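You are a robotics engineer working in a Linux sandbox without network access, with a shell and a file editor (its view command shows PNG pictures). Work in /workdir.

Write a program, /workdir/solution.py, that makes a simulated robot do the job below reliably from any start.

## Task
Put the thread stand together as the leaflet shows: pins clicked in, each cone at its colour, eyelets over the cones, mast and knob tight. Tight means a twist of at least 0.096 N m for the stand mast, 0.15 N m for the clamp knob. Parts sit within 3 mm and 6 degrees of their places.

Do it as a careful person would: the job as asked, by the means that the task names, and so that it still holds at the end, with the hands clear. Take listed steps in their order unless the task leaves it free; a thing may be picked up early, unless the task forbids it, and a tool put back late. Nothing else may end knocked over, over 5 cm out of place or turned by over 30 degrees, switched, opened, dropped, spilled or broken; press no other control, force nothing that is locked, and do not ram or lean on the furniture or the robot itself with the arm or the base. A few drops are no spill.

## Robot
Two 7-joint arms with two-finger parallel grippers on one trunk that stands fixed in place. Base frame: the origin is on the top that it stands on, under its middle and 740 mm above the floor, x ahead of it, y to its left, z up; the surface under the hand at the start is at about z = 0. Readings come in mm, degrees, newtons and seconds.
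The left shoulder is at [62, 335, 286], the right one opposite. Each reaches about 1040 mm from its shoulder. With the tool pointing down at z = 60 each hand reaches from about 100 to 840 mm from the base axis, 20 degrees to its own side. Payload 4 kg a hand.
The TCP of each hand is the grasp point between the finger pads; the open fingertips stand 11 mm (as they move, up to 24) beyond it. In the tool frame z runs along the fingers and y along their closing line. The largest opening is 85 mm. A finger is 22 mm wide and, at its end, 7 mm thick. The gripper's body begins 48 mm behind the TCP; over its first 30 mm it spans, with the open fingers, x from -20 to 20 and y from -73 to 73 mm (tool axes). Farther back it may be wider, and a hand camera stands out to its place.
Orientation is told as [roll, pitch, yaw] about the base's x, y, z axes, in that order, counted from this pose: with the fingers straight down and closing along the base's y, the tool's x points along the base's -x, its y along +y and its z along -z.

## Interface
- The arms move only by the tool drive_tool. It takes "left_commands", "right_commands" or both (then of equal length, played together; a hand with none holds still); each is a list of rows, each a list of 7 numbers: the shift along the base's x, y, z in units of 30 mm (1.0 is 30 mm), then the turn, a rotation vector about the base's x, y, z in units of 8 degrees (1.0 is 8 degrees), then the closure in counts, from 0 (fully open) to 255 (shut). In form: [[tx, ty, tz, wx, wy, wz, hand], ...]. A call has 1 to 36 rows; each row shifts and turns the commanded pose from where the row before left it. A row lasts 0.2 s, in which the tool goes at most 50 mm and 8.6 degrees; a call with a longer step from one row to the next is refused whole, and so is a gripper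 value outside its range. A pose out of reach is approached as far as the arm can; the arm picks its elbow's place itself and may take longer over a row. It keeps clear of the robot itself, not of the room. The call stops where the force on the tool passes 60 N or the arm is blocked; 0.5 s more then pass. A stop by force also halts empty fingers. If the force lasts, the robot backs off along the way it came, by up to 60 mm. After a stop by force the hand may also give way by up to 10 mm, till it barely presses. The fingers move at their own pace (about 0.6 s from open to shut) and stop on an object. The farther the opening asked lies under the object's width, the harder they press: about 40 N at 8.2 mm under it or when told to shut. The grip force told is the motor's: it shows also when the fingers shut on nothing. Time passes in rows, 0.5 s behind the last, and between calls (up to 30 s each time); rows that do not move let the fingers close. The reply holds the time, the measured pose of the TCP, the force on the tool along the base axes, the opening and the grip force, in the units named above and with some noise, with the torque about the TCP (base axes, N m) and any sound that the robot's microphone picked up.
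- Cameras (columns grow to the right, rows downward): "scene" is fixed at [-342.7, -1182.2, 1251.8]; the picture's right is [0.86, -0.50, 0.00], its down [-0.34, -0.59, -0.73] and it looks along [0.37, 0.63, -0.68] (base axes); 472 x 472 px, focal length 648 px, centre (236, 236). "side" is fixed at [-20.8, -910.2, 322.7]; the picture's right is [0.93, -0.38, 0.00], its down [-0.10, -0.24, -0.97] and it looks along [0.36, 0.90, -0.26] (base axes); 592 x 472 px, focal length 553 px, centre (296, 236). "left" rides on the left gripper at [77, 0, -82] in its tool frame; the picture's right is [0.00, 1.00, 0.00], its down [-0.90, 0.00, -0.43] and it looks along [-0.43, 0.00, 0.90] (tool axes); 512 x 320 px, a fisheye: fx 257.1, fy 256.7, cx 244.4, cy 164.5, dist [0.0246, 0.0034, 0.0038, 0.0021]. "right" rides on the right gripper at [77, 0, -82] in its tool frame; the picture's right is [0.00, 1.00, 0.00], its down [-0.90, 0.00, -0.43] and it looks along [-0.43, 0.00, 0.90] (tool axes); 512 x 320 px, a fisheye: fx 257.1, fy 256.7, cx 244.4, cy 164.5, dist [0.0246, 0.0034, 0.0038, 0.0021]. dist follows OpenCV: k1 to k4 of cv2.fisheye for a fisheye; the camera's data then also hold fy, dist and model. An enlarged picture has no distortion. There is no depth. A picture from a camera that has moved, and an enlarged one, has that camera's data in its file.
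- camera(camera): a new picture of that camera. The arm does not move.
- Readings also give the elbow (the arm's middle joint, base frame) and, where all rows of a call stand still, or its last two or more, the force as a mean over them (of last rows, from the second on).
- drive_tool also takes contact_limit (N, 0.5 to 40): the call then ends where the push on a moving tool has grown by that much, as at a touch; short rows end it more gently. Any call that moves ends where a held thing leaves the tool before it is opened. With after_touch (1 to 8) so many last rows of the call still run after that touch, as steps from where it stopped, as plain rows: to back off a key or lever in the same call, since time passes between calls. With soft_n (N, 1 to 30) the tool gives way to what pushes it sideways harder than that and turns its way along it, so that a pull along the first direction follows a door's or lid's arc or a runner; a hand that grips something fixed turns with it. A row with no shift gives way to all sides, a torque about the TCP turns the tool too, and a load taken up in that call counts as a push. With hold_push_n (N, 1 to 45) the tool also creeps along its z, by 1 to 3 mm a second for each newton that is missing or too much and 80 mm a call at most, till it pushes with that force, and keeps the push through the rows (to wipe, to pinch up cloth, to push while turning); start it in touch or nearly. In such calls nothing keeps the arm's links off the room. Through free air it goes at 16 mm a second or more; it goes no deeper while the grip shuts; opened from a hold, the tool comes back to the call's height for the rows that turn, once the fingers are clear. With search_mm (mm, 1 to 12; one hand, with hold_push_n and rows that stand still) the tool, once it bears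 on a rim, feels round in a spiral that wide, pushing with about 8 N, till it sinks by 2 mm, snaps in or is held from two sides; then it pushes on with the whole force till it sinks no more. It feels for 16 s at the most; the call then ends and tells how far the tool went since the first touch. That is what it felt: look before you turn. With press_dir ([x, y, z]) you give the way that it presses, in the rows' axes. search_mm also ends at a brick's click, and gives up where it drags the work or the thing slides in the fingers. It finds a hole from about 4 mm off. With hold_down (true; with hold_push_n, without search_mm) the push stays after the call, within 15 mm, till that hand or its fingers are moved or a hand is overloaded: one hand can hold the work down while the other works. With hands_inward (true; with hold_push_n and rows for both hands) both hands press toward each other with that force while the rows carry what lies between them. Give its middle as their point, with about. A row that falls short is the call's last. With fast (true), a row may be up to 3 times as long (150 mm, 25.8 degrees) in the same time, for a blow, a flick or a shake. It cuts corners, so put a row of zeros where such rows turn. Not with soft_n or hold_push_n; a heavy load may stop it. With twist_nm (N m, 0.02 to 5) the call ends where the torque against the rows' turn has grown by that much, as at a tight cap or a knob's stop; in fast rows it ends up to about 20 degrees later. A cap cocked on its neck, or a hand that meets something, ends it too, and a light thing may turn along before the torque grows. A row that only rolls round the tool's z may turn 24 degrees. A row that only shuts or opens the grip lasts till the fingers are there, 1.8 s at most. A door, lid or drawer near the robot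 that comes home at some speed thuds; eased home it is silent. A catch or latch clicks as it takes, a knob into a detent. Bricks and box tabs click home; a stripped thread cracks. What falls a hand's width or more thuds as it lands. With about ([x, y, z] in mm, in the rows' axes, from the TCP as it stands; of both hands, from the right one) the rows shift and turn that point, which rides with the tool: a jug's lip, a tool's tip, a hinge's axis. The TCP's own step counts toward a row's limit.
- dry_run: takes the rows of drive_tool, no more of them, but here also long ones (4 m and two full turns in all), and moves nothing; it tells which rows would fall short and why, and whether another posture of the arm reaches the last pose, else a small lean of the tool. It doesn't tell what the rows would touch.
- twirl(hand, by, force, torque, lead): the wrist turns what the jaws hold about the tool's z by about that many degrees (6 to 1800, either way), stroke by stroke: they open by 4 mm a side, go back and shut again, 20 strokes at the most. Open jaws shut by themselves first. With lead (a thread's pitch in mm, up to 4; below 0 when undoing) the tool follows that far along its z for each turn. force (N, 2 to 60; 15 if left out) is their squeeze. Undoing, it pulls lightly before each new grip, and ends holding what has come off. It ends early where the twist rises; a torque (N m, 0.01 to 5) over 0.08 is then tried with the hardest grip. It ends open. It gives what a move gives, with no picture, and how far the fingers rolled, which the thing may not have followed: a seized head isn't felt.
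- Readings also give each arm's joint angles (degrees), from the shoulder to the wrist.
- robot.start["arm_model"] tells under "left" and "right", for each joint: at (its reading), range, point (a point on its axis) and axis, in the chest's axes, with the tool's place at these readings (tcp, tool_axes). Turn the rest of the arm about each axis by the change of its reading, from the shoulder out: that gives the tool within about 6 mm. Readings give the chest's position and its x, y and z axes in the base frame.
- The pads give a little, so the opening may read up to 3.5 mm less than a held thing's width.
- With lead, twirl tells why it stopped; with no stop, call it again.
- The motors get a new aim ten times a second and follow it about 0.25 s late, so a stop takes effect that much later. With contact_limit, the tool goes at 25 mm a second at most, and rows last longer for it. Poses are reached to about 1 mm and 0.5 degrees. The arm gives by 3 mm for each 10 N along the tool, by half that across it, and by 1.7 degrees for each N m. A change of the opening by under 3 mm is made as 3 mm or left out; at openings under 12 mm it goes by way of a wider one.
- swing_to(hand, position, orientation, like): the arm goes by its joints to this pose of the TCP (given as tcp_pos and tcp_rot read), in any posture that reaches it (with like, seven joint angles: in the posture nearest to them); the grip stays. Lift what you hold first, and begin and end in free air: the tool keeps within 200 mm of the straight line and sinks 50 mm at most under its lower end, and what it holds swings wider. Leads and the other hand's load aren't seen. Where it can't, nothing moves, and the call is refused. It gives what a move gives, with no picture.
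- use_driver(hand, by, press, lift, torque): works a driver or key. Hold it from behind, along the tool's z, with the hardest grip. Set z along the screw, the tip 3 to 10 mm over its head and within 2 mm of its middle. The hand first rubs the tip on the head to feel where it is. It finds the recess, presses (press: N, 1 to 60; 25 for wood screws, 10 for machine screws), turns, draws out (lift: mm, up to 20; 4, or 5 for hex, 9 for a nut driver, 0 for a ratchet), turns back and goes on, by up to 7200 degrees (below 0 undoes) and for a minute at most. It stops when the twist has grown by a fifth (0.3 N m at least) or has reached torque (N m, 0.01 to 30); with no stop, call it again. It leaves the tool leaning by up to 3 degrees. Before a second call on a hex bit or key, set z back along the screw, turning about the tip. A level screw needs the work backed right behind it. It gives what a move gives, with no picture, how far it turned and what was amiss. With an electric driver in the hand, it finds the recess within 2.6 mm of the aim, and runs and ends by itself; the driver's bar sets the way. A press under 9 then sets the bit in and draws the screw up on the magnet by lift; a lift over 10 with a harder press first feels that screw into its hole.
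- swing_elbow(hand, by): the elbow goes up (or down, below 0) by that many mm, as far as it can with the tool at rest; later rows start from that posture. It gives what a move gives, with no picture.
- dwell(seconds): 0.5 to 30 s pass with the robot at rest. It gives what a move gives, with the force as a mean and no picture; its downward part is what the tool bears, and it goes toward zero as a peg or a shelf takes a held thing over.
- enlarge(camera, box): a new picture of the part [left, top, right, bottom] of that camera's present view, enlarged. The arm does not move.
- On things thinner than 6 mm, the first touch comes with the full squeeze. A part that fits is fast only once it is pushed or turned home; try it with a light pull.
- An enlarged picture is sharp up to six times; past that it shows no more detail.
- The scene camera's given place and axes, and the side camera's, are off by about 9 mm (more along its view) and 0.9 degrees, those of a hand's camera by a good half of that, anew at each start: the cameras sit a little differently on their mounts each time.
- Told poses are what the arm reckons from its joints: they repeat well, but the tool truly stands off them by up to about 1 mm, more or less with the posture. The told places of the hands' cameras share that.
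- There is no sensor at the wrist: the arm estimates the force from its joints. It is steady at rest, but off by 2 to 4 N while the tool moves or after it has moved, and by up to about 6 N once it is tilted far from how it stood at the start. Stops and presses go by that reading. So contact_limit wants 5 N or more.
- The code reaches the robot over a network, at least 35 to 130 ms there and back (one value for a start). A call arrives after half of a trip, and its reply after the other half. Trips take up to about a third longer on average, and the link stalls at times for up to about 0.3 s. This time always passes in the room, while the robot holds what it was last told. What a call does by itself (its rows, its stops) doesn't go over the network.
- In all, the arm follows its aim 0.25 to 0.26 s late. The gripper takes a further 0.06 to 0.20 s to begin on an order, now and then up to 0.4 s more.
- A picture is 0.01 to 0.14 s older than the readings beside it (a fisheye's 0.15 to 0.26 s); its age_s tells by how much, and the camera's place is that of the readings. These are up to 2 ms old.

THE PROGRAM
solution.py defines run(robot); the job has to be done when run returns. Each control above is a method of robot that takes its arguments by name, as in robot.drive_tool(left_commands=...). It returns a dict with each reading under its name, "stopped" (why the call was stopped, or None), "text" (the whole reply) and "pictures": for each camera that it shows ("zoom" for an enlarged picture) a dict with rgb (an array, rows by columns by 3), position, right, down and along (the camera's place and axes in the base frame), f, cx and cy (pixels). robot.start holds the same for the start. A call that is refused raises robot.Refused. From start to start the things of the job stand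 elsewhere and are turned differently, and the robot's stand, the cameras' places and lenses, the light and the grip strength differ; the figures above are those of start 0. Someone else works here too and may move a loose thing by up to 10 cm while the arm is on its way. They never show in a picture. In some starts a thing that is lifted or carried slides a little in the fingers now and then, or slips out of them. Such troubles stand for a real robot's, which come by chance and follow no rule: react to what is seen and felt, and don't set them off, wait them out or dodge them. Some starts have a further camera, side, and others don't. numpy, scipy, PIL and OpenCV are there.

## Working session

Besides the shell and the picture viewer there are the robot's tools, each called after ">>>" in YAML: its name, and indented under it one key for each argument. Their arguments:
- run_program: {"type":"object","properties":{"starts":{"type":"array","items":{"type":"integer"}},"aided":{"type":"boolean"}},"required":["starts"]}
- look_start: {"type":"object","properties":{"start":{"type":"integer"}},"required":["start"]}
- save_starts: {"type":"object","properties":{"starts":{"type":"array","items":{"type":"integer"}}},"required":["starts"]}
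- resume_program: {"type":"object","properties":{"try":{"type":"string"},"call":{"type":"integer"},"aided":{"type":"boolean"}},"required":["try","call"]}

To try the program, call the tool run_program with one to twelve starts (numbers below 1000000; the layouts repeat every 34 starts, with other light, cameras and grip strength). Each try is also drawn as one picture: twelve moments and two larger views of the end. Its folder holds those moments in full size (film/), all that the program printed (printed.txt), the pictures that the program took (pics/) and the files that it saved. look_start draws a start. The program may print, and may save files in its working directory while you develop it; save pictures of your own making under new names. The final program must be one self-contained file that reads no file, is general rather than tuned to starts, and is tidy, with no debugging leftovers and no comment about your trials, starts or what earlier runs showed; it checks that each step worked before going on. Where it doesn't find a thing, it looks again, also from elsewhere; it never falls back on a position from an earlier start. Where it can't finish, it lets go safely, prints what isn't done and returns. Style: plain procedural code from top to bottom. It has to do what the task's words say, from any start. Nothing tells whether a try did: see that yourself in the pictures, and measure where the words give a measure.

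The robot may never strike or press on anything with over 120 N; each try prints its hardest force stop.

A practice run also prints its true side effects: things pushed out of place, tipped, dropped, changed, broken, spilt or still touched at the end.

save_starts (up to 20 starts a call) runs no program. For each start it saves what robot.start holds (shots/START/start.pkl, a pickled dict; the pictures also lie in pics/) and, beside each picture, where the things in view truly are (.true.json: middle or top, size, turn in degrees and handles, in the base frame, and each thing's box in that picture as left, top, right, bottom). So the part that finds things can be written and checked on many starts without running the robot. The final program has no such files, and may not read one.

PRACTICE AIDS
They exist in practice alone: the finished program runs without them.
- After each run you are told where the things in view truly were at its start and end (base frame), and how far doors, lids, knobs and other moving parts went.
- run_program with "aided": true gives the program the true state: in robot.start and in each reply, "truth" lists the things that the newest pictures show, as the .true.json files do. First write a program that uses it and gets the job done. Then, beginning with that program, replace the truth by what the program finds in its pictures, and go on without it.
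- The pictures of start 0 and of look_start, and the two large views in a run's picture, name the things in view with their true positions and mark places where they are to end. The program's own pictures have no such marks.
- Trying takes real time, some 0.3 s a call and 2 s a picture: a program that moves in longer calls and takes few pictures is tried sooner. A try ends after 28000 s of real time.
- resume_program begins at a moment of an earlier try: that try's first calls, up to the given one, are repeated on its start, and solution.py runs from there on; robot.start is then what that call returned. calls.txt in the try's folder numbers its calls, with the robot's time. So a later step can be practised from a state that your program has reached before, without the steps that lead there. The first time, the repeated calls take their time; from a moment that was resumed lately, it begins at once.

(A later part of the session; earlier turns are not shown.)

```bash
cd /workdir; cat src/00_head.py src/10_motion.py src/20_camera.py src/30_fit.py
```

```text
import contextlib
import itertools
import math

import cv2
import numpy as np
from scipy.optimize import least_squares
from scipy.spatial import cKDTree
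from scipy.spatial.transform import Rotation

HANDS = ("left", "right")
DOWN = np.diag([-1.0, 1.0, -1.0])
UP = np.array([0.0, 0.0, 1.0])
UPPER_ARM, FOREARM, WRIST = 421.0, 314.0, 309.5


class Mishap(Exception):
    """A step did not go as planned."""


def unit(v):
    return v / np.linalg.norm(v, axis=-1, keepdims=True)


def wrap(angle):
    return (angle + 180.0) % 360.0 - 180.0


def heading(v):
    return math.degrees(math.atan2(v[1], v[0]))


def turn(vector):
    """Rotation matrix of a rotation vector given in degrees."""
    return cv2.Rodrigues(np.radians(np.asarray(vector, float)))[0]


def upright(x, y, z=0.0, yaw=0.0):
    """A pose: a place and the axes there."""
    return np.array([x, y, z], float), turn([0, 0, yaw])


def into(pose, points):
    return (points - pose[0]) @ pose[1]


def out_of(pose, points):
    return points @ pose[1].T + pose[0]


def joined(outer, inner):
    return out_of(outer, inner[0]), outer[1] @ inner[1]


def relative(outer, pose):
    return into(outer, pose[0]), outer[1].T @ pose[1]


def shifted(pose, shift):
    return pose[0] + shift, pose[1]


def tool_axes(yaw, pitch=0.0, roll=0.0):
    return turn([0, 0, yaw]) @ turn([0, pitch, 0]) @ turn([roll, 0, 0]) @ DOWN


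def tool_angles(axes):
    """Yaw, pitch and roll of the tool's axes."""
    axes = axes @ DOWN
    return heading(axes[:, 0]), -math.degrees(math.asin(np.clip(axes[2, 0], -1, 1))), heading(axes[2, :0:-1])


def call(job, control, **arguments):
    try:
        reply = getattr(job["robot"], control)(**arguments)
    except job["robot"].Refused as refusal:
        raise Mishap(f"{control} was refused: {refusal}") from refusal
    if "left_tcp_pos" in reply:
        job["now"] = reply
    job["heard"] += " ".join(line for line in reply["text"].splitlines() if line.startswith("heard"))
    return reply


def tool_pose(job, hand):
    roll, pitch, yaw = job["now"][hand + "_tcp_rot"]
    return np.array(job["now"][hand + "_tcp_pos"], float), tool_axes(yaw, pitch, roll)


def aimed_pose(job, hand):
    """Where the next rows start from: the last pose asked for, or after a stop the measured one."""
    return job["aim"][hand] or tool_pose(job, hand)


def rows_for(job, hand, poses, step=40.0):
    """Rows that lead the tool through the poses in straight pieces."""
    rows = []
    for (place, axes), (next_place, next_axes) in zip([aimed_pose(job, hand), *poses], poses):
        shift = next_place - place
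        twist = Rotation.from_matrix(next_axes @ axes.T).as_rotvec(degrees=True)
        count = max(1, math.ceil(max(np.linalg.norm(shift) / step, np.linalg.norm(twist) / 8.0)))
        rows += [[*(shift / 30.0 / count).tolist(), *(twist / 8.0 / count).tolist(), job["closure"][hand]]] * count
    return rows


def drive(job, hand, poses, still=0, step=40.0, **options):
    """Lead the tool through the poses, then stand for some rows."""
    rows = rows_for(job, hand, poses, step) + [[0.0] * 6 + [job["closure"][hand]]] * still
    goal = poses[-1] if poses else aimed_pose(job, hand)
    for first in range(0, len(rows), 36):
        reply = call(job, "drive_tool", **{hand + "_commands": rows[first:first + 36]}, **options)
        if reply["stopped"] or "out of reach" in reply["text"]:
            break
    job["aim"][hand] = None if reply["stopped"] or "out of reach" in reply["text"] else goal
    return reply


def within_reach(job, hand, poses):
    """Whether the robot itself expects to get through the poses."""
    rows = np.array(rows_for(job, hand, poses))
    rows = [[*part[:, :6].sum(axis=0).tolist(), job["closure"][hand]] for part in np.array_split(rows, min(len(rows), 36))]
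    return f"{hand} hand would fall short" not in call(job, "dry_run", **{hand + "_commands": rows})


def closure_for(opening):
    return float(np.interp(opening, [0.0, 7.9, 18.0, 25.2, 85.2], [255.0, 230.0, 200.0, 180.0, 0.0]))


def set_opening(job, hand, opening):
    job["closure"][hand] = closure_for(opening)
    return drive(job, hand, [], still=4)


def told_place(picture):
    return np.array(picture["position"], float), np.stack([picture["right"], picture["down"], picture["along"]], axis=1)


def camera_of(picture, mount):
    """The picture's camera, corrected by how it truly sits on its mount."""
    axes = told_place(picture)[1]
    return {"place": picture["position"] + axes @ mount[:3], "axes": axes @ turn(mount[3:]),
            "focus": np.array([picture["f"], picture.get("fy", picture["f"])]),
            "centre": np.array([picture["cx"], picture["cy"]]) - 0.5, "dist": picture.get("dist")}


def project(camera, points):
    seen = (points - camera["place"]) @ camera["axes"]
    if camera["dist"] is None:
        scale = 1.0 / np.maximum(seen[..., 2], 1e-6)
    else:
        aside = np.maximum(np.hypot(seen[..., 0], seen[..., 1]), 1e-9)
        angle = np.minimum(np.arctan2(aside, seen[..., 2]), 1.6)
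        scale = angle * np.polyval([*camera["dist"][::-1], 1.0], angle ** 2) / aside
    return seen[..., :2] * scale[..., None] * camera["focus"] + camera["centre"]


def hand_camera(job, hand, pose=None):
    """The hand's camera with the tool at a pose, or where it is now, without taking a picture."""
    pose = pose or tool_pose(job, hand)
    picture = job["lens"][hand]
    camera = camera_of(picture, job["mount"][hand])
    return dict(camera, place=out_of(pose, into(picture["tool"], camera["place"])),
                axes=pose[1] @ picture["tool"][1].T @ camera["axes"])


def take_picture(job, hand, points=None, margin=0.0):
    """A picture from the resting hand: its whole view, or enlarged to show the points with a margin in mm.

    The camera's place is reckoned from the tool's readings, so that what it measures agrees with them."""
    if points is None:
        picture = call(job, "camera", camera=hand)["pictures"][hand]
    else:
        camera = hand_camera(job, hand)
        points = np.atleast_2d(points)
        pixels = project(camera, points)
        reach = margin * camera["focus"][0] / np.linalg.norm(points - camera["place"], axis=1)[:, None]
        low = np.clip((pixels - reach).min(axis=0), [30, 0], [420, 280])
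        high = np.clip((pixels + reach).max(axis=0), low + 40, [460, 320])
        picture = call(job, "enlarge", camera=hand, box=[int(v) for v in (*low, *high)])["pictures"]["zoom"]
    picture = dict(picture, hand=hand, tool=tool_pose(job, hand), opening=job["now"][hand + "_opening"])
    lens = job["lens"].setdefault(hand, picture)
    place, axes = joined(picture["tool"], relative(lens["tool"], told_place(lens)))
    return dict(picture, position=place, right=axes[:, 0], down=axes[:, 1], along=axes[:, 2])


def circle(centre, radius, count=48, start=0.0, span=360.0):
    """Points and tangents of a level circle or arc."""
    angle = np.radians(start + span * (np.arange(count) + 0.5) / count)
    outward = np.stack([np.cos(angle), np.sin(angle), 0 * angle], axis=1)
    return np.hstack([np.asarray(centre, float) + radius * outward, np.cross(UP, outward)])


def line(start, end, spacing):
    start, end = np.array(start, float), np.array(end, float)
    count = max(1, round(np.linalg.norm(end - start) / spacing))
    points = start + (end - start) * (np.arange(count)[:, None] + 0.5) / count
    return np.hstack([points, np.tile(unit(end - start), (count, 1))])


def hidden_by_part(profile, points, eye, margin):
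    """Which points (in the part's frame) lie behind a turned part as seen from the eye."""
    radii, heights = np.array(profile, float).T
    levels = np.linspace(heights[0] + 0.2, heights[-1] - 0.2, 50)
    rays = eye - points
    share = (levels - points[:, 2:]) / np.where(np.abs(rays[:, 2:]) < 1e-6, 1e-6, rays[:, 2:])
    aside = np.linalg.norm(points[:, None, :2] + share[..., None] * rays[:, None, :2], axis=2)
    return ((share > 0) & (share < 1) & (aside < np.interp(levels, heights, radii) + margin)).any(axis=1)


def hidden_by_box(low, high, points, eye):
    rays = np.where(np.abs(eye - points) < 1e-6, 1e-6, eye - points)
    a, b = (np.array(low) - points) / rays, (np.array(high) - points) / rays
    return np.maximum(np.minimum(a, b).max(axis=1), 0.0) < np.minimum(np.maximum(a, b).min(axis=1), 1.0)


def fingertip(opening):
    """How far the fingertips stand beyond the TCP at an opening."""
    return math.sqrt(57.5 ** 2 - (opening / 2.0 - 5.5) ** 2) - 33.0


def gripper_boxes(opening):
    """The fingers, their links and the body as boxes in the tool's frame."""
    half, tip = min(opening, 85.0) / 2.0, fingertip(min(opening, 85.0))
    fingers = [([-11, half, tip - 40], [11, half + 13.5, tip]), ([-19, half + 2, -66], [19, half + 34, tip - 40]),
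               ([-19, 20, -92], [19, 66 + half / 4.5, -62])]
    fingers = [box for low, high in fingers for box in ((low, high), ([low[0], -high[1], low[2]], [high[0], -low[1], high[2]]))]
    return np.array(fingers + [([-20, -42, -100], [20, 42, -48])], float)


def hidden_by_fingers(picture, points, eye):
    points, eye = into(picture["tool"], points), into(picture["tool"], eye)
    return np.any([hidden_by_box(low - [1.5, 0.8, 1.5], high + [1.5, 0.8, 1.5], points, eye)
                   for low, high in gripper_boxes(picture["opening"])], axis=0)


def turned_outline(shape, eye):
    """Edges that a turned part shows to an eye, both in the part's frame: its silhouette and its rings."""
    profile = np.array([(0.0, shape["profile"][0][1]), *shape["profile"], (0.0, shape["profile"][-1][1])], float)
    steps = np.diff(profile, axis=0)
    normals = unit(np.stack([steps[:, 1], -steps[:, 0]], axis=1))
    limit = (normals[:, 0] * profile[:-1, 0] + normals[:, 1] * (profile[:-1, 1] - eye[2]))
    lean = normals[:, 0] * math.hypot(eye[0], eye[1])
    edges = [circle([0, 0, z], r) for r, z in shape["rings"]]
    for k in range(1, len(steps)):
        if tuple(profile[k]) not in shape["rings"]:
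            rim = circle([0, 0, profile[k, 1]], profile[k, 0], 64)
            toward = np.cos(np.arctan2(rim[:, 1], rim[:, 0]) - math.atan2(eye[1], eye[0]))
            edges.append(rim[(lean[k - 1] * toward > limit[k - 1]) != (lean[k] * toward > limit[k])])
        if abs(limit[k]) < abs(lean[k]):
            for side in (-1, 1):
                outward = turn([0, 0, heading(eye) + side * math.degrees(math.acos(limit[k] / lean[k]))])[:, 0]
                edges.append(line(*[r * outward + z * UP for r, z in profile[k:k + 2]], 2.0))
    edges = np.vstack(edges)
    return edges[~hidden_by_part(shape["profile"], edges[:, :3], eye, -0.25)]


def visible_edges(picture, camera, shape, pose, screens):
    """The shape's edges (in its own frame) that show in the picture; screens are other turned parts."""
    edges = shape["edges"] if "edges" in shape else turned_outline(shape, into(pose, camera["place"]))
    for kind, foot in shape.get("bears", ()):
        edges = np.vstack([edges, turned_outline(SHAPES[kind], into(pose, camera["place"]) - foot)[::2] + [*foot, 0, 0, 0]])
    points = out_of(pose, edges[:, :3])
    pixels = project(camera, points)
    keep = (pixels > 6).all(axis=1) & (pixels < np.array(picture["rgb"].shape[1::-1]) - 7).all(axis=1)
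    keep &= ~hidden_by_fingers(picture, points, camera["place"])
    for other, where in screens:
        keep &= ~hidden_by_part(other["profile"], into(where, points), into(where, camera["place"]), 1.5)
    return edges[keep]


def edge_pixels(camera, edges, pose):
    pixels = project(camera, out_of(pose, edges[:, :3]))
    along = unit(project(camera, out_of(pose, edges[:, :3] + 0.1 * edges[:, 3:])) - pixels + 1e-9)
    return pixels, along[:, ::-1] * [1, -1]


def sample(image, pixels):
    flat = pixels.reshape(-1, pixels.shape[-2], 2).astype(np.float32)
    values = [cv2.remap(image, flat[k:k + 30000], None, cv2.INTER_LINEAR, borderMode=cv2.BORDER_REPLICATE)
              for k in range(0, len(flat), 30000)]
    return np.concatenate(values).reshape(pixels.shape[:-1] + image.shape[2:])


def slopes(picture, blur):
    """Slopes of brightness and two colour differences along the picture's axes, relative to the brightness."""
    blur, known = round(2.0 * blur) / 2.0, picture.setdefault("slopes", {})
    if blur not in known:
        if len(known) > 1:
            known.clear()
        rgb = cv2.GaussianBlur(picture["rgb"].astype(np.float32), (0, 0), blur)
        mixed = rgb @ np.float32([[0.33, -1.0, -0.5], [0.34, 0.0, 1.0], [0.33, 1.0, -0.5]])
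        level = cv2.blur(cv2.blur(mixed[..., 0], (61, 61)), (61, 61))[..., None] + 15.0
        known[blur] = [cv2.Sobel(mixed, cv2.CV_32F, dx, 1 - dx) * (blur / 3.2) / level for dx in (1, 0)]
    return known[blur]


def contrast(slope, pixels, normals):
    """Size of the step across the normals at the pixels."""
    return np.linalg.norm(sample(slope[0], pixels) * normals[..., :1] + sample(slope[1], pixels) * normals[..., 1:], axis=-1)


def nearest_edges(slope, pixels, normals, reach):
    """Offset along each normal to the best edge within reach, and that edge's contrast."""
    offsets = np.linspace(-reach, reach, int(4 * reach) + 1)
    across = pixels[:, None] + offsets[:, None] * normals[:, None]
    strength = np.mean([contrast(slope, across + k * normals[:, None, ::-1] * [1, -1], normals[:, None])
                        for k in (-1.5, 0.0, 1.5)], axis=0)
    peak = (strength[:, 1:-1] >= strength[:, :-2]) & (strength[:, 1:-1] >= strength[:, 2:])
    best = 1 + (np.sqrt(strength[:, 1:-1]) * peak * np.exp(-(offsets[1:-1] / reach) ** 2)).argmax(axis=1)
    before, at, after = (strength[np.arange(len(best)), best + k] for k in (-1, 0, 1))
    fine = np.clip(0.5 * (before - after) / np.minimum(before - 2 * at + after, -1e-9), -0.5, 0.5)
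    return offsets[best] + fine * (offsets[1] - offsets[0]), at * peak.any(axis=1)


def nudged(pose, change):
    """The pose shifted by change[:3], turned about its origin by change[3:6] and stretched along its y by change[6:] per cent."""
    return pose[0] + change[:3], turn(change[3:6]) @ pose[1] * [1.0, 1.0 + change[6:].sum() / 100.0, 1.0]


def about(axis, point, pose):
    """The freedom of a pose to turn round an axis through a point."""
    return np.r_[np.radians(np.cross(axis, pose[0] - point)), axis]


def search_pose(job, pictures, shape, pose, freedoms, grids, screens=()):
    """The pose on a grid of changes along the freedoms at which the shape's edges show best."""
    changes = np.stack(np.meshgrid(*grids), axis=-1).reshape(-1, len(grids)) @ freedoms
    turns = Rotation.from_rotvec(changes[:, 3:], degrees=True).as_matrix()
    score = np.zeros(len(changes))
    for picture in pictures:
        camera = camera_of(picture, job["mount"][picture["hand"]])
        edges = visible_edges(picture, camera, shape, pose, screens)
        edges = edges[::1 + len(edges) // 250]
        if len(edges) < 8:
            continue
        scale = camera["focus"][0] / np.linalg.norm(pose[0] - camera["place"])
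        slope = slopes(picture, max(1.0, 0.4 * scale * (grids[0][1] - grids[0][0])))
        points = (edges[:, :3] @ pose[1].T) @ turns.transpose(0, 2, 1) + (pose[0] + changes[:, None, :3])
        strength = contrast(slope, project(camera, points), edge_pixels(camera, edges, pose)[1])
        score += np.tanh(strength / 0.15).sum(axis=1)
    return nudged(pose, changes[score.argmax()])


def refine_pose(job, pictures, shape, pose, freedoms, screens=(), reach=2.0):
    """Fit the shape's edges to the pictures. Gives the pose and the share of the edges that were met."""
    views = [(p, camera_of(p, job["mount"][p["hand"]]), slopes(p, 1.0)) for p in pictures]
    share = 0.0
    for narrowing in (1.0, 0.7, 0.5, 0.35, 0.25, 0.25):
        rows, misses, weights, met = [], [], [], []
        for picture, camera, slope in views:
            edges = visible_edges(picture, camera, shape, pose, screens)
            if len(edges) < 8:
                continue
            pixels, normals = edge_pixels(camera, edges, pose)
            scale = camera["focus"][0] / np.linalg.norm(pose[0] - camera["place"])
            window = max(2.5, reach * narrowing * scale)
            offset, strength = nearest_edges(slope, pixels, normals, window)
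            moved = [project(camera, out_of(nudged(pose, 0.1 * way), edges[:, :3])) - pixels for way in freedoms]
            rows.append(10.0 * (np.array(moved) * normals).sum(axis=2).T)
            misses.append(offset)
            weights.append(np.tanh(strength / 0.1) ** 2 / (1.0 + (offset / (0.4 * window)) ** 2))
            met.append((np.abs(offset) < max(1.2, 0.3 * scale)) & (strength > 0.04))
        if not rows:
            return pose, 0.0
        rows, misses, weights = np.vstack(rows), np.concatenate(misses), np.concatenate(weights)
        weighted = rows.T * weights
        step = np.linalg.solve(weighted @ rows + 0.5 * np.eye(len(freedoms)), weighted @ misses)
        pose, share = nudged(pose, step @ freedoms), float(np.concatenate(met).mean())
    return pose, share
```

```bash
cd /workdir; cat src/35_shapes.py src/40_calibrate.py src/45_table.py
```

```text
def base_edges():
    edges = [line([-152, y, 20], [152, y, 20], 5) for y in (-44, 72)]
    edges += [line([x, -31, 20], [x, 59, 20], 4) for x in (-165, 165)]
    edges += [circle([x, y, 20], 13, 6, start, 90)
              for x, y, start in ((152, 59, 0), (-152, 59, 90), (-152, -31, 180), (152, -31, 270))]
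    for x in SEATS:
        edges += [circle([x, 0, 20], 4.5, 32), line([x - 15, -33, 20], [x + 15, -33, 20], 2)]
        edges += [line([x + side, -34, 20], [x + side, -43, 20], 1.5) for side in (-16, 16)]
    return np.vstack(edges)


def bar_edges():
    """The guide bar's top edges, about the hub's axis."""
    edges = [circle([0, 0, 9.7], 3.4, 32), circle([0, 0, 9.7], 13, 40, -55, 290)]
    for side in (-1, 1):
        edges += [line([7 * side, -36, 9.7], [7 * side, -13, 9.7], 2),
                  line([9 * side, -37.7, 9.7], [128 * side, -37.7, 9.7], 5),
                  line([0, -47.8, 9.7], [28 * side, -47.8, 9.7], 4),
                  line([52 * side, -47.8, 9.7], [108 * side, -47.8, 9.7], 5)]
    for x in SEATS:
        edges += [circle([x, -56, 8], 8.5, 28, 120, 300), circle([x, -56, 8], 3.5, 20)]
    return np.vstack(edges)


def frame_edges(corners, spacing):
    return np.vstack([line(a, b, spacing) for a, b in zip(corners, corners[1:] + corners[:1])])


def box_points(low, high, spacing=8.0):
    steps = [np.linspace(a, b, 1 + math.ceil((b - a) / spacing)) for a, b in zip(low, high)]
    return np.stack(np.meshgrid(*steps), axis=-1).reshape(-1, 3)


def ring(radius, height, count=12):
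    return circle([0, 0, height], radius, count)[:, :3]


def turned_part(profile, rings, patches=(), tilts=()):
    """A part made by turning a profile of (radius, height) pairs about its upright axis, and the tilts it can rest at."""
    radii, heights = np.array(profile, float).T
    levels = np.linspace(heights[0], heights[-1], 2 + int(heights[-1] / 8))
    solid = [ring(r, z, 4 + 2 * int(0.35 * r)) for r, z in zip(np.interp(levels, heights, radii), levels)]
    solid += [ring(radii[-1] / 2, heights[-1], 6), ring(radii[0] / 3, 0, 6), heights[-1] * UP]
    return {"round": True, "profile": profile, "rings": rings, "patches": patches, "tilts": tilts, "solid": np.vstack(solid),
            "blocks": np.array([[0, 0, 0, 0, 0, heights[-1], radii.max()]])}


def boxy_part(edges, boxes, patches):
    return {"edges": edges, "patches": patches, "tilts": (0,), "solid": np.vstack([box_points(*box) for box in boxes]),
            "blocks": np.array([[*low, *high, 0.0] for low, high in boxes])}


def leaning(points):
    """Points on the leaflet's easel, given as if it stood upright."""
    return points + 0.6 * points[:, 2:] * [0, 1, 0]


def thread_cone(colour):
    return turned_part([(27, 0), (27.3, 8), (20.4, 92), (12.4, 98.5), (11.8, 108)], [(11.8, 108), (7.4, 108)],
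                       [(colour, ring(14, 20)), (colour, ring(12, 50)), (colour, ring(8, 80)), ("wood", ring(38, 0))], (0, 95, 80))


def steel_rod(profile, rings, head, tilts):
    """A polished rod. Standing on the table it mirrors the wood, so that only its head shows its own colour."""
    shaft = line([0, 0, 4], [0, 0, 0.93 * profile[-1][1]], profile[-1][1] / 14)[:, :3]
    return dict(turned_part(profile, rings, head + [("wood", ring(16, 0))], tilts), fallen=[("grey", shaft), ("dark", shaft)])


SEATS = (-120.0, -40.0, 40.0, 120.0)
COLOURS = ("red", "green", "yellow", "blue")
RACK_PINS = (0.0, 45.0, 90.0, 135.0)
RACK_MAST = 195.0
SHAPES = {
    "base": boxy_part(base_edges(), [([-165, -44, 12], [165, 72, 20]), ([-4, 52, 20], [4, 60, 34])],
                      [("white", box_points([-150, -20, 20], [150, 60, 20], 40)),
                       ("wood", frame_edges([[-177, -56, 0], [177, -56, 0], [177, 84, 0], [-177, 84, 0]], 25)[:, :3]),
                       ("coloured", np.vstack([box_points([x - 8, -38, 20], [x + 8, -38, 20]) for x in SEATS]))]),
    "leaflet": {"edges": frame_edges([[-219, 2, 3], [219, 2, 3], [219, 153, 255], [-219, 153, 255]], 8),
                "solid": np.vstack([leaning(box_points([-219, 0, 0], [219, 0, 255], 10)),
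                                    box_points([-215, 20, 4], [215, 200, 4], 15), box_points([-130, 170, 0], [130, 170, 240], 20)]),
                "patches": [("grey", leaning(box_points([-205, 0, 15], [205, 0, 15], 30))),
                            ("grey", leaning(box_points([-205, 0, 80], [205, 0, 240], 85))),
                            ("wood", box_points([-205, -12, 0], [205, -12, 0], 30)),
                            ("wood", box_points([-232, 0, 0], [-232, 60, 0], 20)),
                            ("wood", box_points([232, 0, 0], [232, 60, 0], 20))]},
    "rack": boxy_part(np.vstack([frame_edges([[-25, -20, 30], [225, -20, 30], [225, 20, 30], [-25, 20, 30]], 4)]),
                      [([-25, -20, 0], [225, 20, 30]), ([-50, -12, 0], [250, 12, 5])],
                      [("rack", box_points([-15, -11, 30], [215, 11, 30], 22)),
                       ("wood", box_points([-15, -32, 0], [215, 32, 0], 64)),
                       ("dark", np.array([[RACK_MAST, 0, 184]])), ("grey", np.array([[-37, 0, 0], [237, 0, 0]]))]),
    "bar": boxy_part(bar_edges(), [([-130, -65, 2], [130, -38, 10]), ([-13, -38, 2], [13, 13, 10])],
                     [("dark", box_points([-120, -43, 9], [120, -43, 9], 20)), ("dark", box_points([0, -30, 9], [0, 6, 9])),
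                      ("wood", np.array([[x, y, 0] for x in (-90, -70, -22, 22, 70, 90) for y in (-58, -27)]))]),
    "pad": turned_part([(28, 0), (29, 1), (29, 8), (28, 9)], [(4.5, 9), (29, 8)],
                       [("dark", ring(12, 9)), ("dark", ring(23, 9)), ("wood", ring(37, 0))], (0, 20, 38, 75)),
    "knob": turned_part([(12.8, 0), (12.8, 16.5)], [], [("dark", ring(7, 9)), ("wood", ring(21, 0))], (0, 90)),
    "insert": turned_part([(17, 0), (17, 12), (12.5, 40), (9, 44)], [(4.5, 44)],
                          [("white", ring(9, 20)), ("white", ring(6, 30)), ("wood", ring(26, 0))], (0, 99, 180)),
    "pin": steel_rod([(3, 0), (4, 1), (4, 99), (3, 100)], [(3, 100)], [("grey", np.array([[0, 0, 100]]))], (0, 90, 78)),
    "mast": steel_rod([(8, 0), (8, 160), (8.35, 160.1), (8.35, 196), (8, 196.1), (8, 200), (3, 200.1), (3, 221), (2.1, 222)],
                      [(8.35, 160.1), (8.35, 196), (8, 200), (2.1, 222)],
                      [("grey", line([0, 0, 164], [0, 0, 204], 8)[:, :3])], (0, 90, 83, 97)),
    **{colour + " cone": thread_cone(colour) for colour in COLOURS},
}
SHAPES["rack"]["bears"] = [("pin", np.array([x, 0, 6.0])) for x in RACK_PINS] + [("mast", np.array([RACK_MAST, 0, 6.0]))]
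for name, outline in SHAPES.items():
    outline.update(size=np.ptp(outline["solid"], axis=0).max(), plainness=1.0 if "round" in outline else 0.7)
ON_TABLE = np.eye(6)[[0, 1]]
TURNING_ON_TABLE = np.eye(6)[[0, 1, 5]]
BASE_TOP = 20.0


def fit_mount(job, hand, pictures, base):
    """Correct how the hand's camera sits, so that all its pictures agree on one base.

    Gives that base and the mean miss of its outline in pixels."""
    shape, sights = SHAPES["base"], []
    for picture in pictures:
        pose, share = refine_pose(job, [picture], shape, base, TURNING_ON_TABLE)
        if share < 0.8:
            along = np.r_[picture["along"], 0, 0, 0]
            for width, count in ((24.0, 13), (6.0, 9)):
                shifts, turns = np.linspace(-width, width, count), np.linspace(-width, width, 5) / 6.0
                pose = search_pose(job, [picture], shape, base if width > 6 else pose, np.vstack([TURNING_ON_TABLE, along]),
                                   [shifts, shifts, turns, 6.0 * turns])
        pose, share = refine_pose(job, [picture], shape, pose, np.eye(6), reach=4.0)
        camera = camera_of(picture, job["mount"][hand])
        points = visible_edges(picture, camera, shape, pose, ())[::4, :3]
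        if share > 0.5:
            sights.append((picture, points, project(camera, out_of(pose, points))))
    if not sights:
        return base, np.inf

    def misses(values):
        pose = nudged(base, values[6:] @ TURNING_ON_TABLE)
        found = [project(camera_of(picture, values[:6]), out_of(pose, points)) - pixels for picture, points, pixels in sights]
        return np.concatenate([np.vstack(found).ravel(), values[:6] / [3.0, 3.0, 6.0, 0.3, 0.3, 0.3]])

    fit = least_squares(misses, np.r_[job["mount"][hand], 0, 0, 0], loss="soft_l1")
    job["mount"][hand] = fit.x[:6]
    return nudged(base, fit.x[6:] @ TURNING_ON_TABLE), np.abs(fit.fun[:-6]).mean() * len(pictures) / len(sights)


def ramp(values, start, end):
    return np.clip((values - start) / (end - start), 0.0, 1.0)


def tints(picture):
    """Per pixel, compared with the wooden top: how much redder, bluer and brighter it is, as logarithms."""
    logs = np.log(cv2.GaussianBlur(picture["rgb"].astype(np.float32), (0, 0), 0.8) + 6.0)
    redder, bluer, brighter = logs[..., 0] - logs[..., 1], logs[..., 2] - logs[..., 1], logs[..., 1]
    wood = np.abs(redder - bluer - np.percentile(redder - bluer, 90)) < 0.15
    redder, bluer, brighter = (v - np.median(v[wood]) for v in (redder, bluer, brighter))
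    wood = ((np.abs(redder) < 0.08) & (np.abs(bluer) < 0.08) & (brighter > -0.9)).astype(np.float32)
    total, weight = (cv2.GaussianBlur(cv2.resize(v, None, fx=0.125, fy=0.125, interpolation=cv2.INTER_AREA), (0, 0), 4.0)
                     for v in (wood * brighter, wood))
    return redder, bluer, brighter - cv2.resize(total / (weight + 1e-4), wood.shape[::-1])


def materials(picture):
    """For each kind of surface, how much each pixel looks like it."""
    redder, bluer, brighter = tints(picture)
    maps = {"red": ramp(redder, 0.3, 0.55), "green": ramp(-redder, 0.25, 0.4) * ramp(bluer, 0.25, 0.1),
            "yellow": ramp(-bluer, 0.2, 0.35) * ramp(redder, -0.25, -0.1), "blue": ramp(bluer, 0.45, 0.6)}
    shine = np.ones((1 + 2 * int(0.025 * picture["f"]),) * 2, np.uint8)
    maps = {colour: cv2.morphologyEx(values, cv2.MORPH_CLOSE, shine) for colour, values in maps.items()}
    maps["coloured"] = np.max(list(maps.values()), axis=0)
    maps["grey"] = np.maximum(ramp(bluer - redder, 0.1, 0.28), ramp(brighter, -0.8, -1.2)) * (1.0 - maps["coloured"])
    maps["white"] = maps["grey"] * ramp(brighter, -0.35, -0.1)
    maps["dark"] = maps["grey"] * ramp(brighter, -0.15, -0.35)
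    maps["wood"] = 1.0 - np.maximum(maps["grey"], maps["coloured"])
    size = int(0.18 * picture["f"])
    maps["shaded"] = maps["grey"] * ramp(cv2.morphologyEx(brighter, cv2.MORPH_BLACKHAT, np.ones((size, size), np.uint8)), 0.04, 0.14)
    maps["bare"] = maps["wood"] + maps["white"]
    maps["rack"] = maps["wood"] * ramp(redder - bluer - 0.3 * brighter, 0.05, 0.16)
    return maps


def blank(mask, camera, points, margin, whole=False):
    """Blank out some points in a camera's mask with a margin in mm: each by itself, or all that lies between them."""
    points = points[(points - camera["place"]) @ camera["axes"][:, 2] > 10.0]
    radii = margin * camera["focus"][0] / np.linalg.norm(points - camera["place"], axis=1)
    spots = np.c_[project(camera, points), radii].clip(-9000, 9000).round().astype(np.int32)
    for u, v, radius in spots.tolist():
        cv2.circle(mask, (u, v), radius, 0.0, -1)
    if whole and len(spots):
        cv2.fillConvexPoly(mask, cv2.convexHull(spots[:, :2].copy()), 0.0)


def table_view(job, pictures, low, high, known=None):
    """What the pictures show of a stretch of the table, to be laid onto a grid.

    The fingers are left out. So are, if given, some known things, and then also the robot and what is beyond the table."""
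    x, y = np.meshgrid(np.arange(low[0], high[0], CELL), np.arange(low[1], high[1], CELL), indexing="ij")
    sights = []
    for picture in pictures:
        camera, clear = camera_of(picture, job["mount"][picture["hand"]]), np.ones(picture["rgb"].shape[:2], np.float32)
        blank(clear, camera, out_of(picture["tool"], np.vstack([box_points(*box, 4.0) for box in gripper_boxes(picture["opening"])])), 3.5)
        if known is not None:
            for thing in known:
                blank(clear, camera, solid_of(job, thing), 6.0, whole=thing["kind"] != "bar")
            for part in trunk_parts(job):
                blank(clear, camera, part, 10.0, whole=True)
            for normal, level in job["edges"]:
                blank(clear, camera, box_points([level + 8.0, -900, 0], [level + 56.0, 900, 0], 16.0) @ turn([0, 0, heading(normal)]).T, 14.0)
        clear[[0, -1]] = clear[:, [0, -1]] = 0.0
        sights.append({"camera": camera, "clear": clear, "maps": materials(picture)})
    return {"pictures": pictures, "grid": np.stack([x, y, 0.0 * x], axis=-1), "sights": sights, "layers": {}}


def layer(view, material, height):
    """Over the grid: how far the pictures agree on the material at that height. One sight of wood shows it is empty."""
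    if (material, height) not in view["layers"]:
        seen = []
        for sight in view["sights"]:
            maps = [sight["maps"][material], sight["maps"]["wood"], np.ones_like(sight["clear"])]
            pixels = project(sight["camera"], view["grid"] + height * UP)
            seen.append(sample(np.dstack(maps) * sight["clear"][..., None], pixels))
        like, wood, count = np.sum(seen, axis=0).transpose(2, 0, 1)
        if material in ("wood", "bare"):
            share = np.max(seen, axis=0)[..., 0]
        else:
            share = like / (0.7 * like + (0.7 if material == "rack" else 2.0) * np.abs(wood - like * (material == "rack"))
                            + 0.3 * count + 0.2)
        view["layers"][material, height] = share
    return view["layers"][material, height]


def match(view, patches, yaw):
    """Over the grid: how well a shape's patches of material are met with the shape resting there."""
    rows, columns = view["grid"].shape[:2]
    score = np.ones((rows, columns), np.float32)
    for material, points in patches:
        total = np.zeros_like(score)
        for x, y, z in points @ turn([0, 0, yaw]).T:
            i, j = round(x / CELL), round(y / CELL)
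            if abs(i) < rows and abs(j) < columns:
                moved = layer(view, material, 4 * round(z / 4))[max(i, 0):rows + min(i, 0), max(j, 0):columns + min(j, 0)]
                total[max(-i, 0):rows - max(i, 0), max(-j, 0):columns - max(j, 0)] += moved
        score *= 0.05 + total / len(points)
    return score ** (1.0 / len(patches))


def stance(shape, tilt, floor):
    """A shape's pose when it rests at a tilt with its middle over the origin, and the patches that it shows then."""
    if tilt == 0 and floor == 0:
        return upright(0, 0), shape["patches"]
    solid = shape["solid"] @ turn([0, tilt, 0]).T
    low, high = solid.min(axis=0), solid.max(axis=0)
    pose = (np.r_[-(low + high)[:2] / 2.0, floor - low[2]], turn([0, tilt, 0]))
    x, y = (high - low)[:2] / 2.0 + 9.0
    border = frame_edges([[-x, -y, floor], [x, -y, floor], [x, y, floor], [-x, y, floor]], 20)[:, :3]
    patches = [("shaded" if floor and material == "white" else material, out_of(pose, points)) for material, points in shape.get("fallen", shape["patches"])]
    return pose, [patch for patch in patches if patch[0] != "wood"] + [("bare", border)]


def floor_under(job, points):
    """The height of what a thing would rest on at the points: the base's top or the table."""
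    beside = np.abs(into(job["base"]["pose"], points) - [0.0, 14.0, 0.0]) - [165.0, 58.0, np.inf]
    return BASE_TOP * (beside.max(axis=-1) < 0.0)


def free_cells(job, view, shape, taken, floor, margin):
    """The cells of the grid at which a shape could rest on this floor, within the table's edges and away from points already taken."""
    grid, taken = view["grid"], taken[(taken[:, 2] > floor + 2.0) & (taken[:, 2] < floor + 60.0)]
    free = (floor_under(job, grid) == floor if job["base"]["on"] else np.ones(grid.shape[:2])).astype(np.uint8)
    for normal, level in job["edges"]:
        free[grid @ normal > level - margin] = 0
    for i, j in np.unique(np.round((taken[:, :2] - grid[0, 0, :2]) / CELL).astype(int), axis=0).tolist():
        cv2.circle(free, (j, i), min(3, round(shape["solid"][:, 0].max() / CELL)), 0, -1)
    return free


def likely_places(view, patches, yaws, free):
    """The few poses on free cells at which the patches are best met, with their scores."""
    scores = np.array([match(view, patches, yaw) for yaw in yaws])
    best, places = scores.max(axis=0), []
    for _ in range(4):
        i, j = np.unravel_index((best * free).argmax(), best.shape)
        places.append(((view["grid"][i, j], turn([0, 0, yaws[scores[:, i, j].argmax()]])), float(best[i, j] * free[i, j])))
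        cv2.circle(free, (int(j), int(i)), 6, 0, -1)
    return [(pose, score) for pose, score in places if score > max(0.7 * places[0][1], 0.1)]


def middle_of(shape, pose):
    solid = out_of(pose, shape["solid"])
    return (solid.min(axis=0) + solid.max(axis=0)) / 2.0


def fit_on_table(job, pictures, shape, pose, width, screens=()):
    """Seek the shape's edges within a width round a pose and fit them. Gives the pose and the share of edges met."""
    freedoms, grids = ON_TABLE, [np.linspace(-width, width, 21)] * 2
    if "round" not in shape or abs(pose[1][2, 2]) < 0.99:
        swing = math.degrees(width / max(shape["size"] / 2.0, 30.0))
        freedoms = np.vstack([ON_TABLE, about(UP, middle_of(shape, pose), pose)])
        grids = [np.linspace(-width, width, 13)] * 2 + [np.linspace(-swing, swing, 9)]
    pose = search_pose(job, pictures, shape, pose, freedoms, grids, screens)
    return refine_pose(job, pictures, shape, pose, freedoms, screens, 0.3 + width / 5.0)


def fit_freely(job, pictures, shape, pose, width, screens=()):
    """The same, but where that leaves many edges unmet, the shape may also lean or lie higher."""
    level = fit_on_table(job, pictures, shape, pose, width, screens)
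    free = level
    for reach in (7.0, 4.0) if level[1] < 0.8 else ():
        free = refine_pose(job, pictures, shape, free[0], np.eye(6), screens, reach)
    sunk = min(0.0, out_of(free[0], shape["solid"])[:, 2].min())
    return max(level, (shifted(free[0], -sunk * UP), 0.85 * free[1]), key=lambda entry: entry[1])


def spot(job, view, kind, taken, fallen=False):
    """Where a thing of this kind stands or, if it may have fallen, lies. Gives the pose and how sure that is (0 to 1)."""
    shape, found = SHAPES[kind], [(None, 0.0)]
    for tilt, floor in itertools.product(shape["tilts"], (0.0, BASE_TOP)) if fallen else [(0, 0.0)]:
        resting, patches = stance(shape, tilt, floor)
        yaws = [0.0] if "round" in shape and tilt % 180 == 0 else np.arange(-180.0, 180.0, 3.0)
        for place, score in likely_places(view, patches, yaws, free_cells(job, view, shape, taken, floor, 22.0 if fallen else -30.0)):
            for end_over_end in (0.0, 180.0) if tilt % 180 else (0.0,):
                pose = joined(place, joined(upright(0, 0, 0, end_over_end), resting))
                pose, share = (fit_freely if fallen else fit_on_table)(job, view["pictures"], shape, pose, 15.0 if "cone" in kind else 9.0)
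                found.append((pose, score * share / shape["plainness"]))
    return max(found, key=lambda entry: entry[1])


CELL = 4.0
```

```bash
cd /workdir; cat src/50_space.py src/55_moves.py
```

```text
def pose_of(job, thing):
    """A thing's pose in the base frame. It is kept relative to what bears it: the table, the stand or a hand."""
    if thing["on"] in HANDS:
        return joined(tool_pose(job, thing["on"]), thing["pose"])
    if thing["on"] == "stand":
        return joined(job["base"]["pose"], thing["pose"])
    return thing["pose"]


def solid_of(job, thing):
    return out_of(pose_of(job, thing), SHAPES[thing["kind"]]["solid"])


def seated(job, seat=None):
    """What is on the stand, or at one of its seats."""
    return [thing for thing in job["things"] if thing["on"] == "stand"
            and (seat is None or np.linalg.norm(thing["pose"][0][:2] - seat[:2]) < 10.0)]


def held_by(job, hand):
    return next((thing for thing in job["things"] if thing["on"] == hand), None)


def other(hand):
    return HANDS[hand == "left"]


def tube(start, end, radius):
    """Points on the skin of a rod."""
    axis = line(start, end, 20.0)
    across = np.linalg.svd(axis[:1, 3:])[2][1:]
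    return (axis[:, None, :3] + ring(radius, 0, 4 + int(radius / 4))[:, :2] @ across).reshape(-1, 3)


def trunk_parts(job):
    """Points of the robot's own post and of the columns of its arms."""
    post = [tube([0, 0, 0], [0, 0, 75], 52), box_points([-105, -35, 75], [85, 35, 110], 12), tube([15, 0, 110], [-215, 0, 900], 26)]
    return post + [tube(shoulder * [1, 1, 0], shoulder + 50 * UP, 48) for shoulder in job["shoulder"].values()]


def arm_points(job, hand, pose, elbow):
    wrist = pose[0] - WRIST * pose[1][:, 2]
    corners = np.vstack([box_points(block[:3], block[3:6], 25) for block in hand_blocks(85.0)])
    return np.vstack([out_of(pose, corners), tube(pose[0] - 75 * pose[1][:, 2], wrist, 44),
                      tube(wrist, elbow, 46), tube(elbow, job["shoulder"][hand], 48)])


def obstacles(job, without=(), arm=None):
    """Points of all that stands about, but for some things, and with an arm where it is now."""
    parts = [solid_of(job, thing) for thing in job["things"]
             if thing["on"] in ("table", "rack", "stand") and not any(thing is left_out for left_out in without)]
    if arm:
        parts.append(arm_points(job, arm, tool_pose(job, arm), np.array(job["now"][arm + "_elbow"])))
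    return np.vstack(parts + trunk_parts(job))


def hand_blocks(opening):
    """The hand in the tool's frame, one block a row: low corner, high corner and a radius added round the z axis."""
    behind = [[-54, -16, -118, -30, 16, -82, 0], [0, 0, -140, 0, 0, -75, 38], [40, -14, -116, 101, 14, -80, 0],
              [0, -46, -163, 81, 46, -139, 0], [0, 0, -355, 0, 0, -139, 45]]
    return np.vstack([np.pad(gripper_boxes(opening).reshape(-1, 6), [(0, 0), (0, 1)]), behind])


def gap_to_blocks(blocks, points):
    """The least distance from the points to the blocks, up to 60 mm."""
    low, high = (blocks[:, :3] - blocks[:, 6:]).min(axis=0), (blocks[:, 3:6] + blocks[:, 6:]).max(axis=0)
    points = points[((points > low - 60.0) & (points < high + 60.0)).all(axis=1)][:, None]
    beyond = np.maximum(np.maximum(blocks[:, :3] - points, points - blocks[:, 3:6]), 0.0)
    aside = np.maximum(np.hypot(beyond[..., 0], beyond[..., 1]) - blocks[:, 6], 0.0)
    return float(np.hypot(aside, beyond[..., 2]).min(initial=60.0))


def clearance(job, pose, opening, points, load=None, floor=0.0):
    """How far the hand and its load keep from the points, the walls and (but for the fingertips) the floor under them."""
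    blocks = hand_blocks(opening)
    gap = gap_to_blocks(blocks, into(pose, points))
    if load:
        gap = min(gap, gap_to_blocks(SHAPES[load["kind"]]["blocks"], into(joined(pose, load["pose"]), points)))
    for normal, level in [(-UP, -floor), *job["walls"]]:
        way = normal @ pose[1]
        far = np.maximum(blocks[2:, :3] * way, blocks[2:, 3:6] * way).sum(axis=1) + blocks[2:, 6] * math.hypot(*way[:2])
        gap = min(gap, level - normal @ pose[0] - far.max())
    return gap


def posture(job, hand, pose):
    """The arm with its elbow on top: its joint angles, the elbow's place, and the slack (mm) to the limits of its reach.

    With the wrist straight, or the tool leaning sideways, the elbow may swing round: it has to be clear of the walls there too."""
    shoulder = job["shoulder"][hand]
    span = pose[0] - WRIST * pose[1][:, 2] - shoulder
    reach, radius, bearing = np.linalg.norm(span), math.hypot(*span[:2]), heading(span)
    lift, fold = np.degrees(np.arccos(np.clip([(UPPER_ARM ** 2 + reach ** 2 - FOREARM ** 2) / (2 * UPPER_ARM * reach),
                                               (reach ** 2 - UPPER_ARM ** 2 - FOREARM ** 2) / (2 * UPPER_ARM * FOREARM)], -1, 1)))
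    lean = heading([span[2], radius]) - lift
    hand_axes = (turn([0, 0, bearing]) @ turn([0, lean + fold, 0])).T @ pose[1]
    swivel = heading(hand_axes[:, 2])
    hand_axes = turn([0, 0, -swivel]) @ hand_axes
    bend = heading(hand_axes[[2, 0], 2])
    roll = wrap(heading((turn([0, -bend, 0]) @ hand_axes)[:, 0]) + 180.0)
    elbow = shoulder + UPPER_ARM * (turn([0, 0, bearing]) @ turn([0, lean, 0]))[:, 2]
    aside = unit(span * (span @ pose[1][:, 2]) / reach ** 2 - pose[1][:, 2])
    swung = shoulder + UPPER_ARM * (math.cos(math.radians(lift)) * span / reach + math.sin(math.radians(lift)) * aside)
    angles = min(110.0 - bend, bend - 12.0, 110.0 - abs(swivel), 145.0 - abs(roll), 150.0 - abs(bearing))
    slack = min(reach - 252.0, 715.0 - reach, radius - 150.0, 3.0 * angles, *(level - normal @ swung - 70.0 for normal, level in job["walls"]))
    return np.array([-bearing, lean, 0.0, fold, swivel, bend, roll]), elbow, slack


def polar(job, hand, pose):
    """A tool pose as the arm's column sees it: the wrist's bearing, radius and height, then twist, pitch and roll."""
    wrist = pose[0] - WRIST * pose[1][:, 2]
    away = wrist - job["shoulder"][hand]
    yaw, pitch, roll = tool_angles(pose[1])
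    return np.array([heading(away), math.hypot(*away[:2]), wrist[2], wrap(yaw - heading(away) - 180.0), pitch, roll])


def from_polar(job, hand, bearing, radius, height, twist=0.0, pitch=0.0, roll=0.0):
    axes = tool_axes(bearing + 180.0 + twist, pitch, roll)
    x, y = job["shoulder"][hand][:2] + radius * turn([0, 0, bearing])[:2, 0]
    return np.array([x, y, height]) + WRIST * axes[:, 2], axes


def arcs(job, hand, stops):
    """Poses a row apart through some polar stops: round the arm's column and never through the wrist's end stop."""
    poses = []
    for a, b in zip(stops, stops[1:]):
        span = np.abs(b - a)
        shift = np.linalg.norm([span[0] * (max(a[1], b[1]) + 100.0) / 57.3, span[1], span[2]]) + 2.0 * span[4]
        count = math.ceil(max(shift / 38.0, (abs(b[0] + b[3] - a[0] - a[3]) + span[4] + span[5]) / 7.8) - 1e-3)
        poses += [from_polar(job, hand, *(a + (b - a) * k / count)) for k in range(1, count + 1)]
    return poses


def routes(job, hand, goal):
    """Ways to the goal: first the lowest that keep well clear of everything, then those that barely do."""
    start, load = aimed_pose(job, hand), held_by(job, hand)
    points, opening = obstacles(job, arm=other(hand)), job["now"][hand + "_opening"]
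    a, b = polar(job, hand, start), polar(job, hand, goal)
    wanted = min(32.0, *(clearance(job, pose, opening, points, load) for pose in (start, goal))) - 2.0
    tightest = min(0.0, posture(job, hand, start)[2], posture(job, hand, goal)[2]) - 4.0
    narrow = []
    for height in [None, *np.arange(min(a[2], b[2]), 900.0, 35.0)]:
        for radius in [None] if height is None else [None, 330.0, 470.0]:
            stops = [a, b]
            if height is not None:
                widest = np.interp(height, [300.0, 500.0, 600.0, 700.0, 800.0, 900.0], [710.0, 660.0, 570.0, 470.0, 340.0, 160.0])
                tops = [np.r_[stop[0], min(stop[1], widest), height, stop[3:]] for stop in (a, b)]
                middles = [np.r_[top[0], min(radius, widest), top[2:]] for top in tops] if radius else []
                stops = [a, tops[0], *middles, tops[1], b]
            poses, gap = arcs(job, hand, stops) or [goal], 60.0
            for pose in poses:
                gap = min(gap, clearance(job, pose, opening, points, load) if posture(job, hand, pose)[2] > tightest else -99.0)
                if gap < min(wanted, 6.0):
                    break
            if gap >= wanted:
                yield poses
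            elif gap >= min(wanted, 6.0):
                narrow.append((gap, poses))
    yield from (poses for _, poses in sorted(narrow, key=lambda entry: -entry[0]))


def strain(job, hand, poses, opening, points, floor=0.0, limit=np.inf):
    """A cost for working at these poses: low where the arm is at ease and the hand has room, endless where it cannot."""
    postures = [posture(job, hand, pose) for pose in poses]
    if min(slack for _, _, slack in postures) < 0.0:
        return np.inf
    across = np.sign(job["shoulder"][hand][1])
    cost = max((joints[6] / 45.0) ** 2 + (joints[4] / 20.0) ** 2 + ((joints[3] - 95.0) / 30.0) ** 4 + (max(28.0 - joints[5], 0.0) / 5.0) ** 2
               + (max(across * joints[0] - 55.0, 0.0) / 5.0) ** 2 for joints, _, _ in postures)
    for place, axes in job["shunned"][hand]:
        cost += max((np.linalg.norm(pose[0] - place) < 80.0) * (12.0 + 25.0 * (np.sum(pose[1] * axes) > 2.6)) for pose in poses)
    gap = 25.0
    for pose in poses:
        if cost + (25.0 - gap) ** 2 / 6.0 >= limit or gap < 2.0:
            break
        gap = min(gap, clearance(job, pose, opening, points, floor=floor))
    return cost + (25.0 - gap) ** 2 / 6.0 if gap >= 2.0 else np.inf


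def easiest(job, hand, options, opening, points, floor=0.0, limit=np.inf):
    """Of some lists of poses, the one with the least strain (None if none stays under the limit), and that strain."""
    best = (None, limit)
    for poses in sorted(options, key=lambda poses: abs(polar(job, hand, poses[0])[3])):
        cost = strain(job, hand, poses, opening, points, floor, best[1])
        best = (poses, cost) if cost < best[1] else best
    return best


def check_hold(job, hand, reply):
    """Notice when what the hand held has gone. A pad is held so lightly that only a picture tells."""
    thing = held_by(job, hand)
    if thing is None:
        return
    pose = pose_of(job, thing)
    if "left the tool" in (reply["stopped"] or ""):
        reply = drive(job, hand, [], still=REST)
    slack = reply[hand + "_opening"] < 3.0 or reply[hand + "_gripper_force"] < SLACK_GRIP
    if slack and (thing["kind"] != "pad" or measure_grip(job, hand) < 0.55):
        thing.update(pose=pose, on=None)
        set_opening(job, hand, grip_of(thing)["open"] - 4.0)
        raise Mishap(f"the {thing['kind']} slipped out of the {hand} hand")


def lead(job, hand, poses, **options):
    """Drive and check that it went through. Tells whether it ended early at a touch, where one was allowed."""
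    for _ in range(4):
        reply = drive(job, hand, poses, **options)
        check_hold(job, hand, reply)
        if "left the tool" not in (reply["stopped"] or ""):
            break
        poses = poses[np.argmin([np.linalg.norm(pose[0] - tool_pose(job, hand)[0]) for pose in poses]):]
    if "contact_limit" in options:
        return bool(reply["stopped"])
    miss = relative(poses[-1], tool_pose(job, hand))
    if reply["stopped"] or max(np.linalg.norm(miss[0]), 100.0 * np.linalg.norm(miss[1] - np.eye(3))) > 6.0:
        job["shunned"][hand].append(poses[-1])
        raise Mishap(f"the {hand} hand did not get there: {reply['stopped'] or 'it fell short'}")
    return False


def nudge(job, hand, shift, **options):
    return lead(job, hand, [shifted(aimed_pose(job, hand), shift)], **options)


def travel(job, hand, goal):
    """Go to a pose by a clear way, straight up first from a tight spot, and come to rest."""
    job["aim"][hand] = None
    start, points = tool_pose(job, hand), obstacles(job, arm=other(hand))
    rises = [rise for rise in np.arange(0.0, 161.0, 20.0) if rise == 0.0 or posture(job, hand, shifted(start, rise * UP))[2] > -10.0]
    gaps = [min(12.0, clearance(job, shifted(start, rise * UP), job["now"][hand + "_opening"], points, held_by(job, hand))) for rise in rises]
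    if max(gaps) > gaps[0]:
        nudge(job, hand, rises[int(np.argmax(gaps))] * UP, step=10.0)
    poses = next((poses for poses in itertools.islice(routes(job, hand, goal), 8) if within_reach(job, hand, poses)), None)
    if poses is None:
        job["shunned"][hand].append(goal)
        raise Mishap(f"the {hand} hand has no clear way")
    lead(job, hand, poses, still=REST)


def settle(job, hand, pose, point=np.zeros(3), tolerance=0.5):
    """Bring a point of the tool, which is near the pose, exactly to where the pose puts it.

    The joints move in small steps, so the tool leans a trifle this way and that till it comes to rest there."""
    target = out_of(pose, point)
    for count in range(20):
        miss = out_of(tool_pose(job, hand), point) - target
        if np.linalg.norm(miss[:2]) < tolerance + 0.025 * count and abs(miss[2]) < 0.7:
            return
        axes = turn(0.3 * turn([0, 0, 137.5 * count])[:, 0]) @ pose[1]
        job["aim"][hand] = shifted(aimed_pose(job, hand), miss / (count + 2.0))
        lead(job, hand, [(target - axes @ point, axes)], still=2)


def ease_arm(job, hand):
    """Bring an elbow that has wandered aside back on top, high above the table."""
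    if abs(job["now"][hand + "_joint angles"][2]) > 28.0 and not held_by(job, hand):
        bearing = np.clip(polar(job, hand, aimed_pose(job, hand))[0], -20.0, 20.0)
        pose = from_polar(job, hand, bearing, 340.0, 740.0)
        make_room(job, hand, [pose])
        travel(job, hand, pose)
        joints = posture(job, hand, pose)[0] * job["mirror"][hand]
        call(job, "swing_to", hand=hand, position=pose[0].tolist(), orientation=list(tool_angles(pose[1])[::-1]), like=joints.tolist())
        job["aim"][hand] = None


def make_room(job, hand, poses):
    """Park the other hand where it is well clear of this arm at these poses."""
    idle, here = other(hand), tool_pose(job, other(hand))
    busy = cKDTree(np.vstack([arm_points(job, hand, pose, posture(job, hand, pose)[1]) for pose in poses]))
    outward = np.sign(job["shoulder"][idle][1])
    parks = [from_polar(job, idle, outward * bearing, 290.0, 780.0) for bearing in (10.0, 35.0, 60.0, 85.0, 0.0, -8.0)]
    parks = [pose for pose in parks if clearance(job, pose, 85.0, obstacles(job, arm=hand)) > 25.0]
    arms = [arm_points(job, idle, pose, posture(job, idle, pose)[1]) for pose in parks]
    *crowding, now = (np.exp(-busy.query(points)[0] / 40.0).sum()
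                      for points in arms + [arm_points(job, idle, here, np.array(job["now"][idle + "_elbow"]))])
    if parks and (here[0][2] < 400.0 or outward * polar(job, idle, here)[0] < -10.0 or now > 1.1 * min(crowding) + 0.6):
        travel(job, idle, next(pose for pose, crowd in zip(parks, crowding) if crowd < 1.05 * min(crowding) + 0.3))


REST = 4
SLACK_GRIP = 0.6
```

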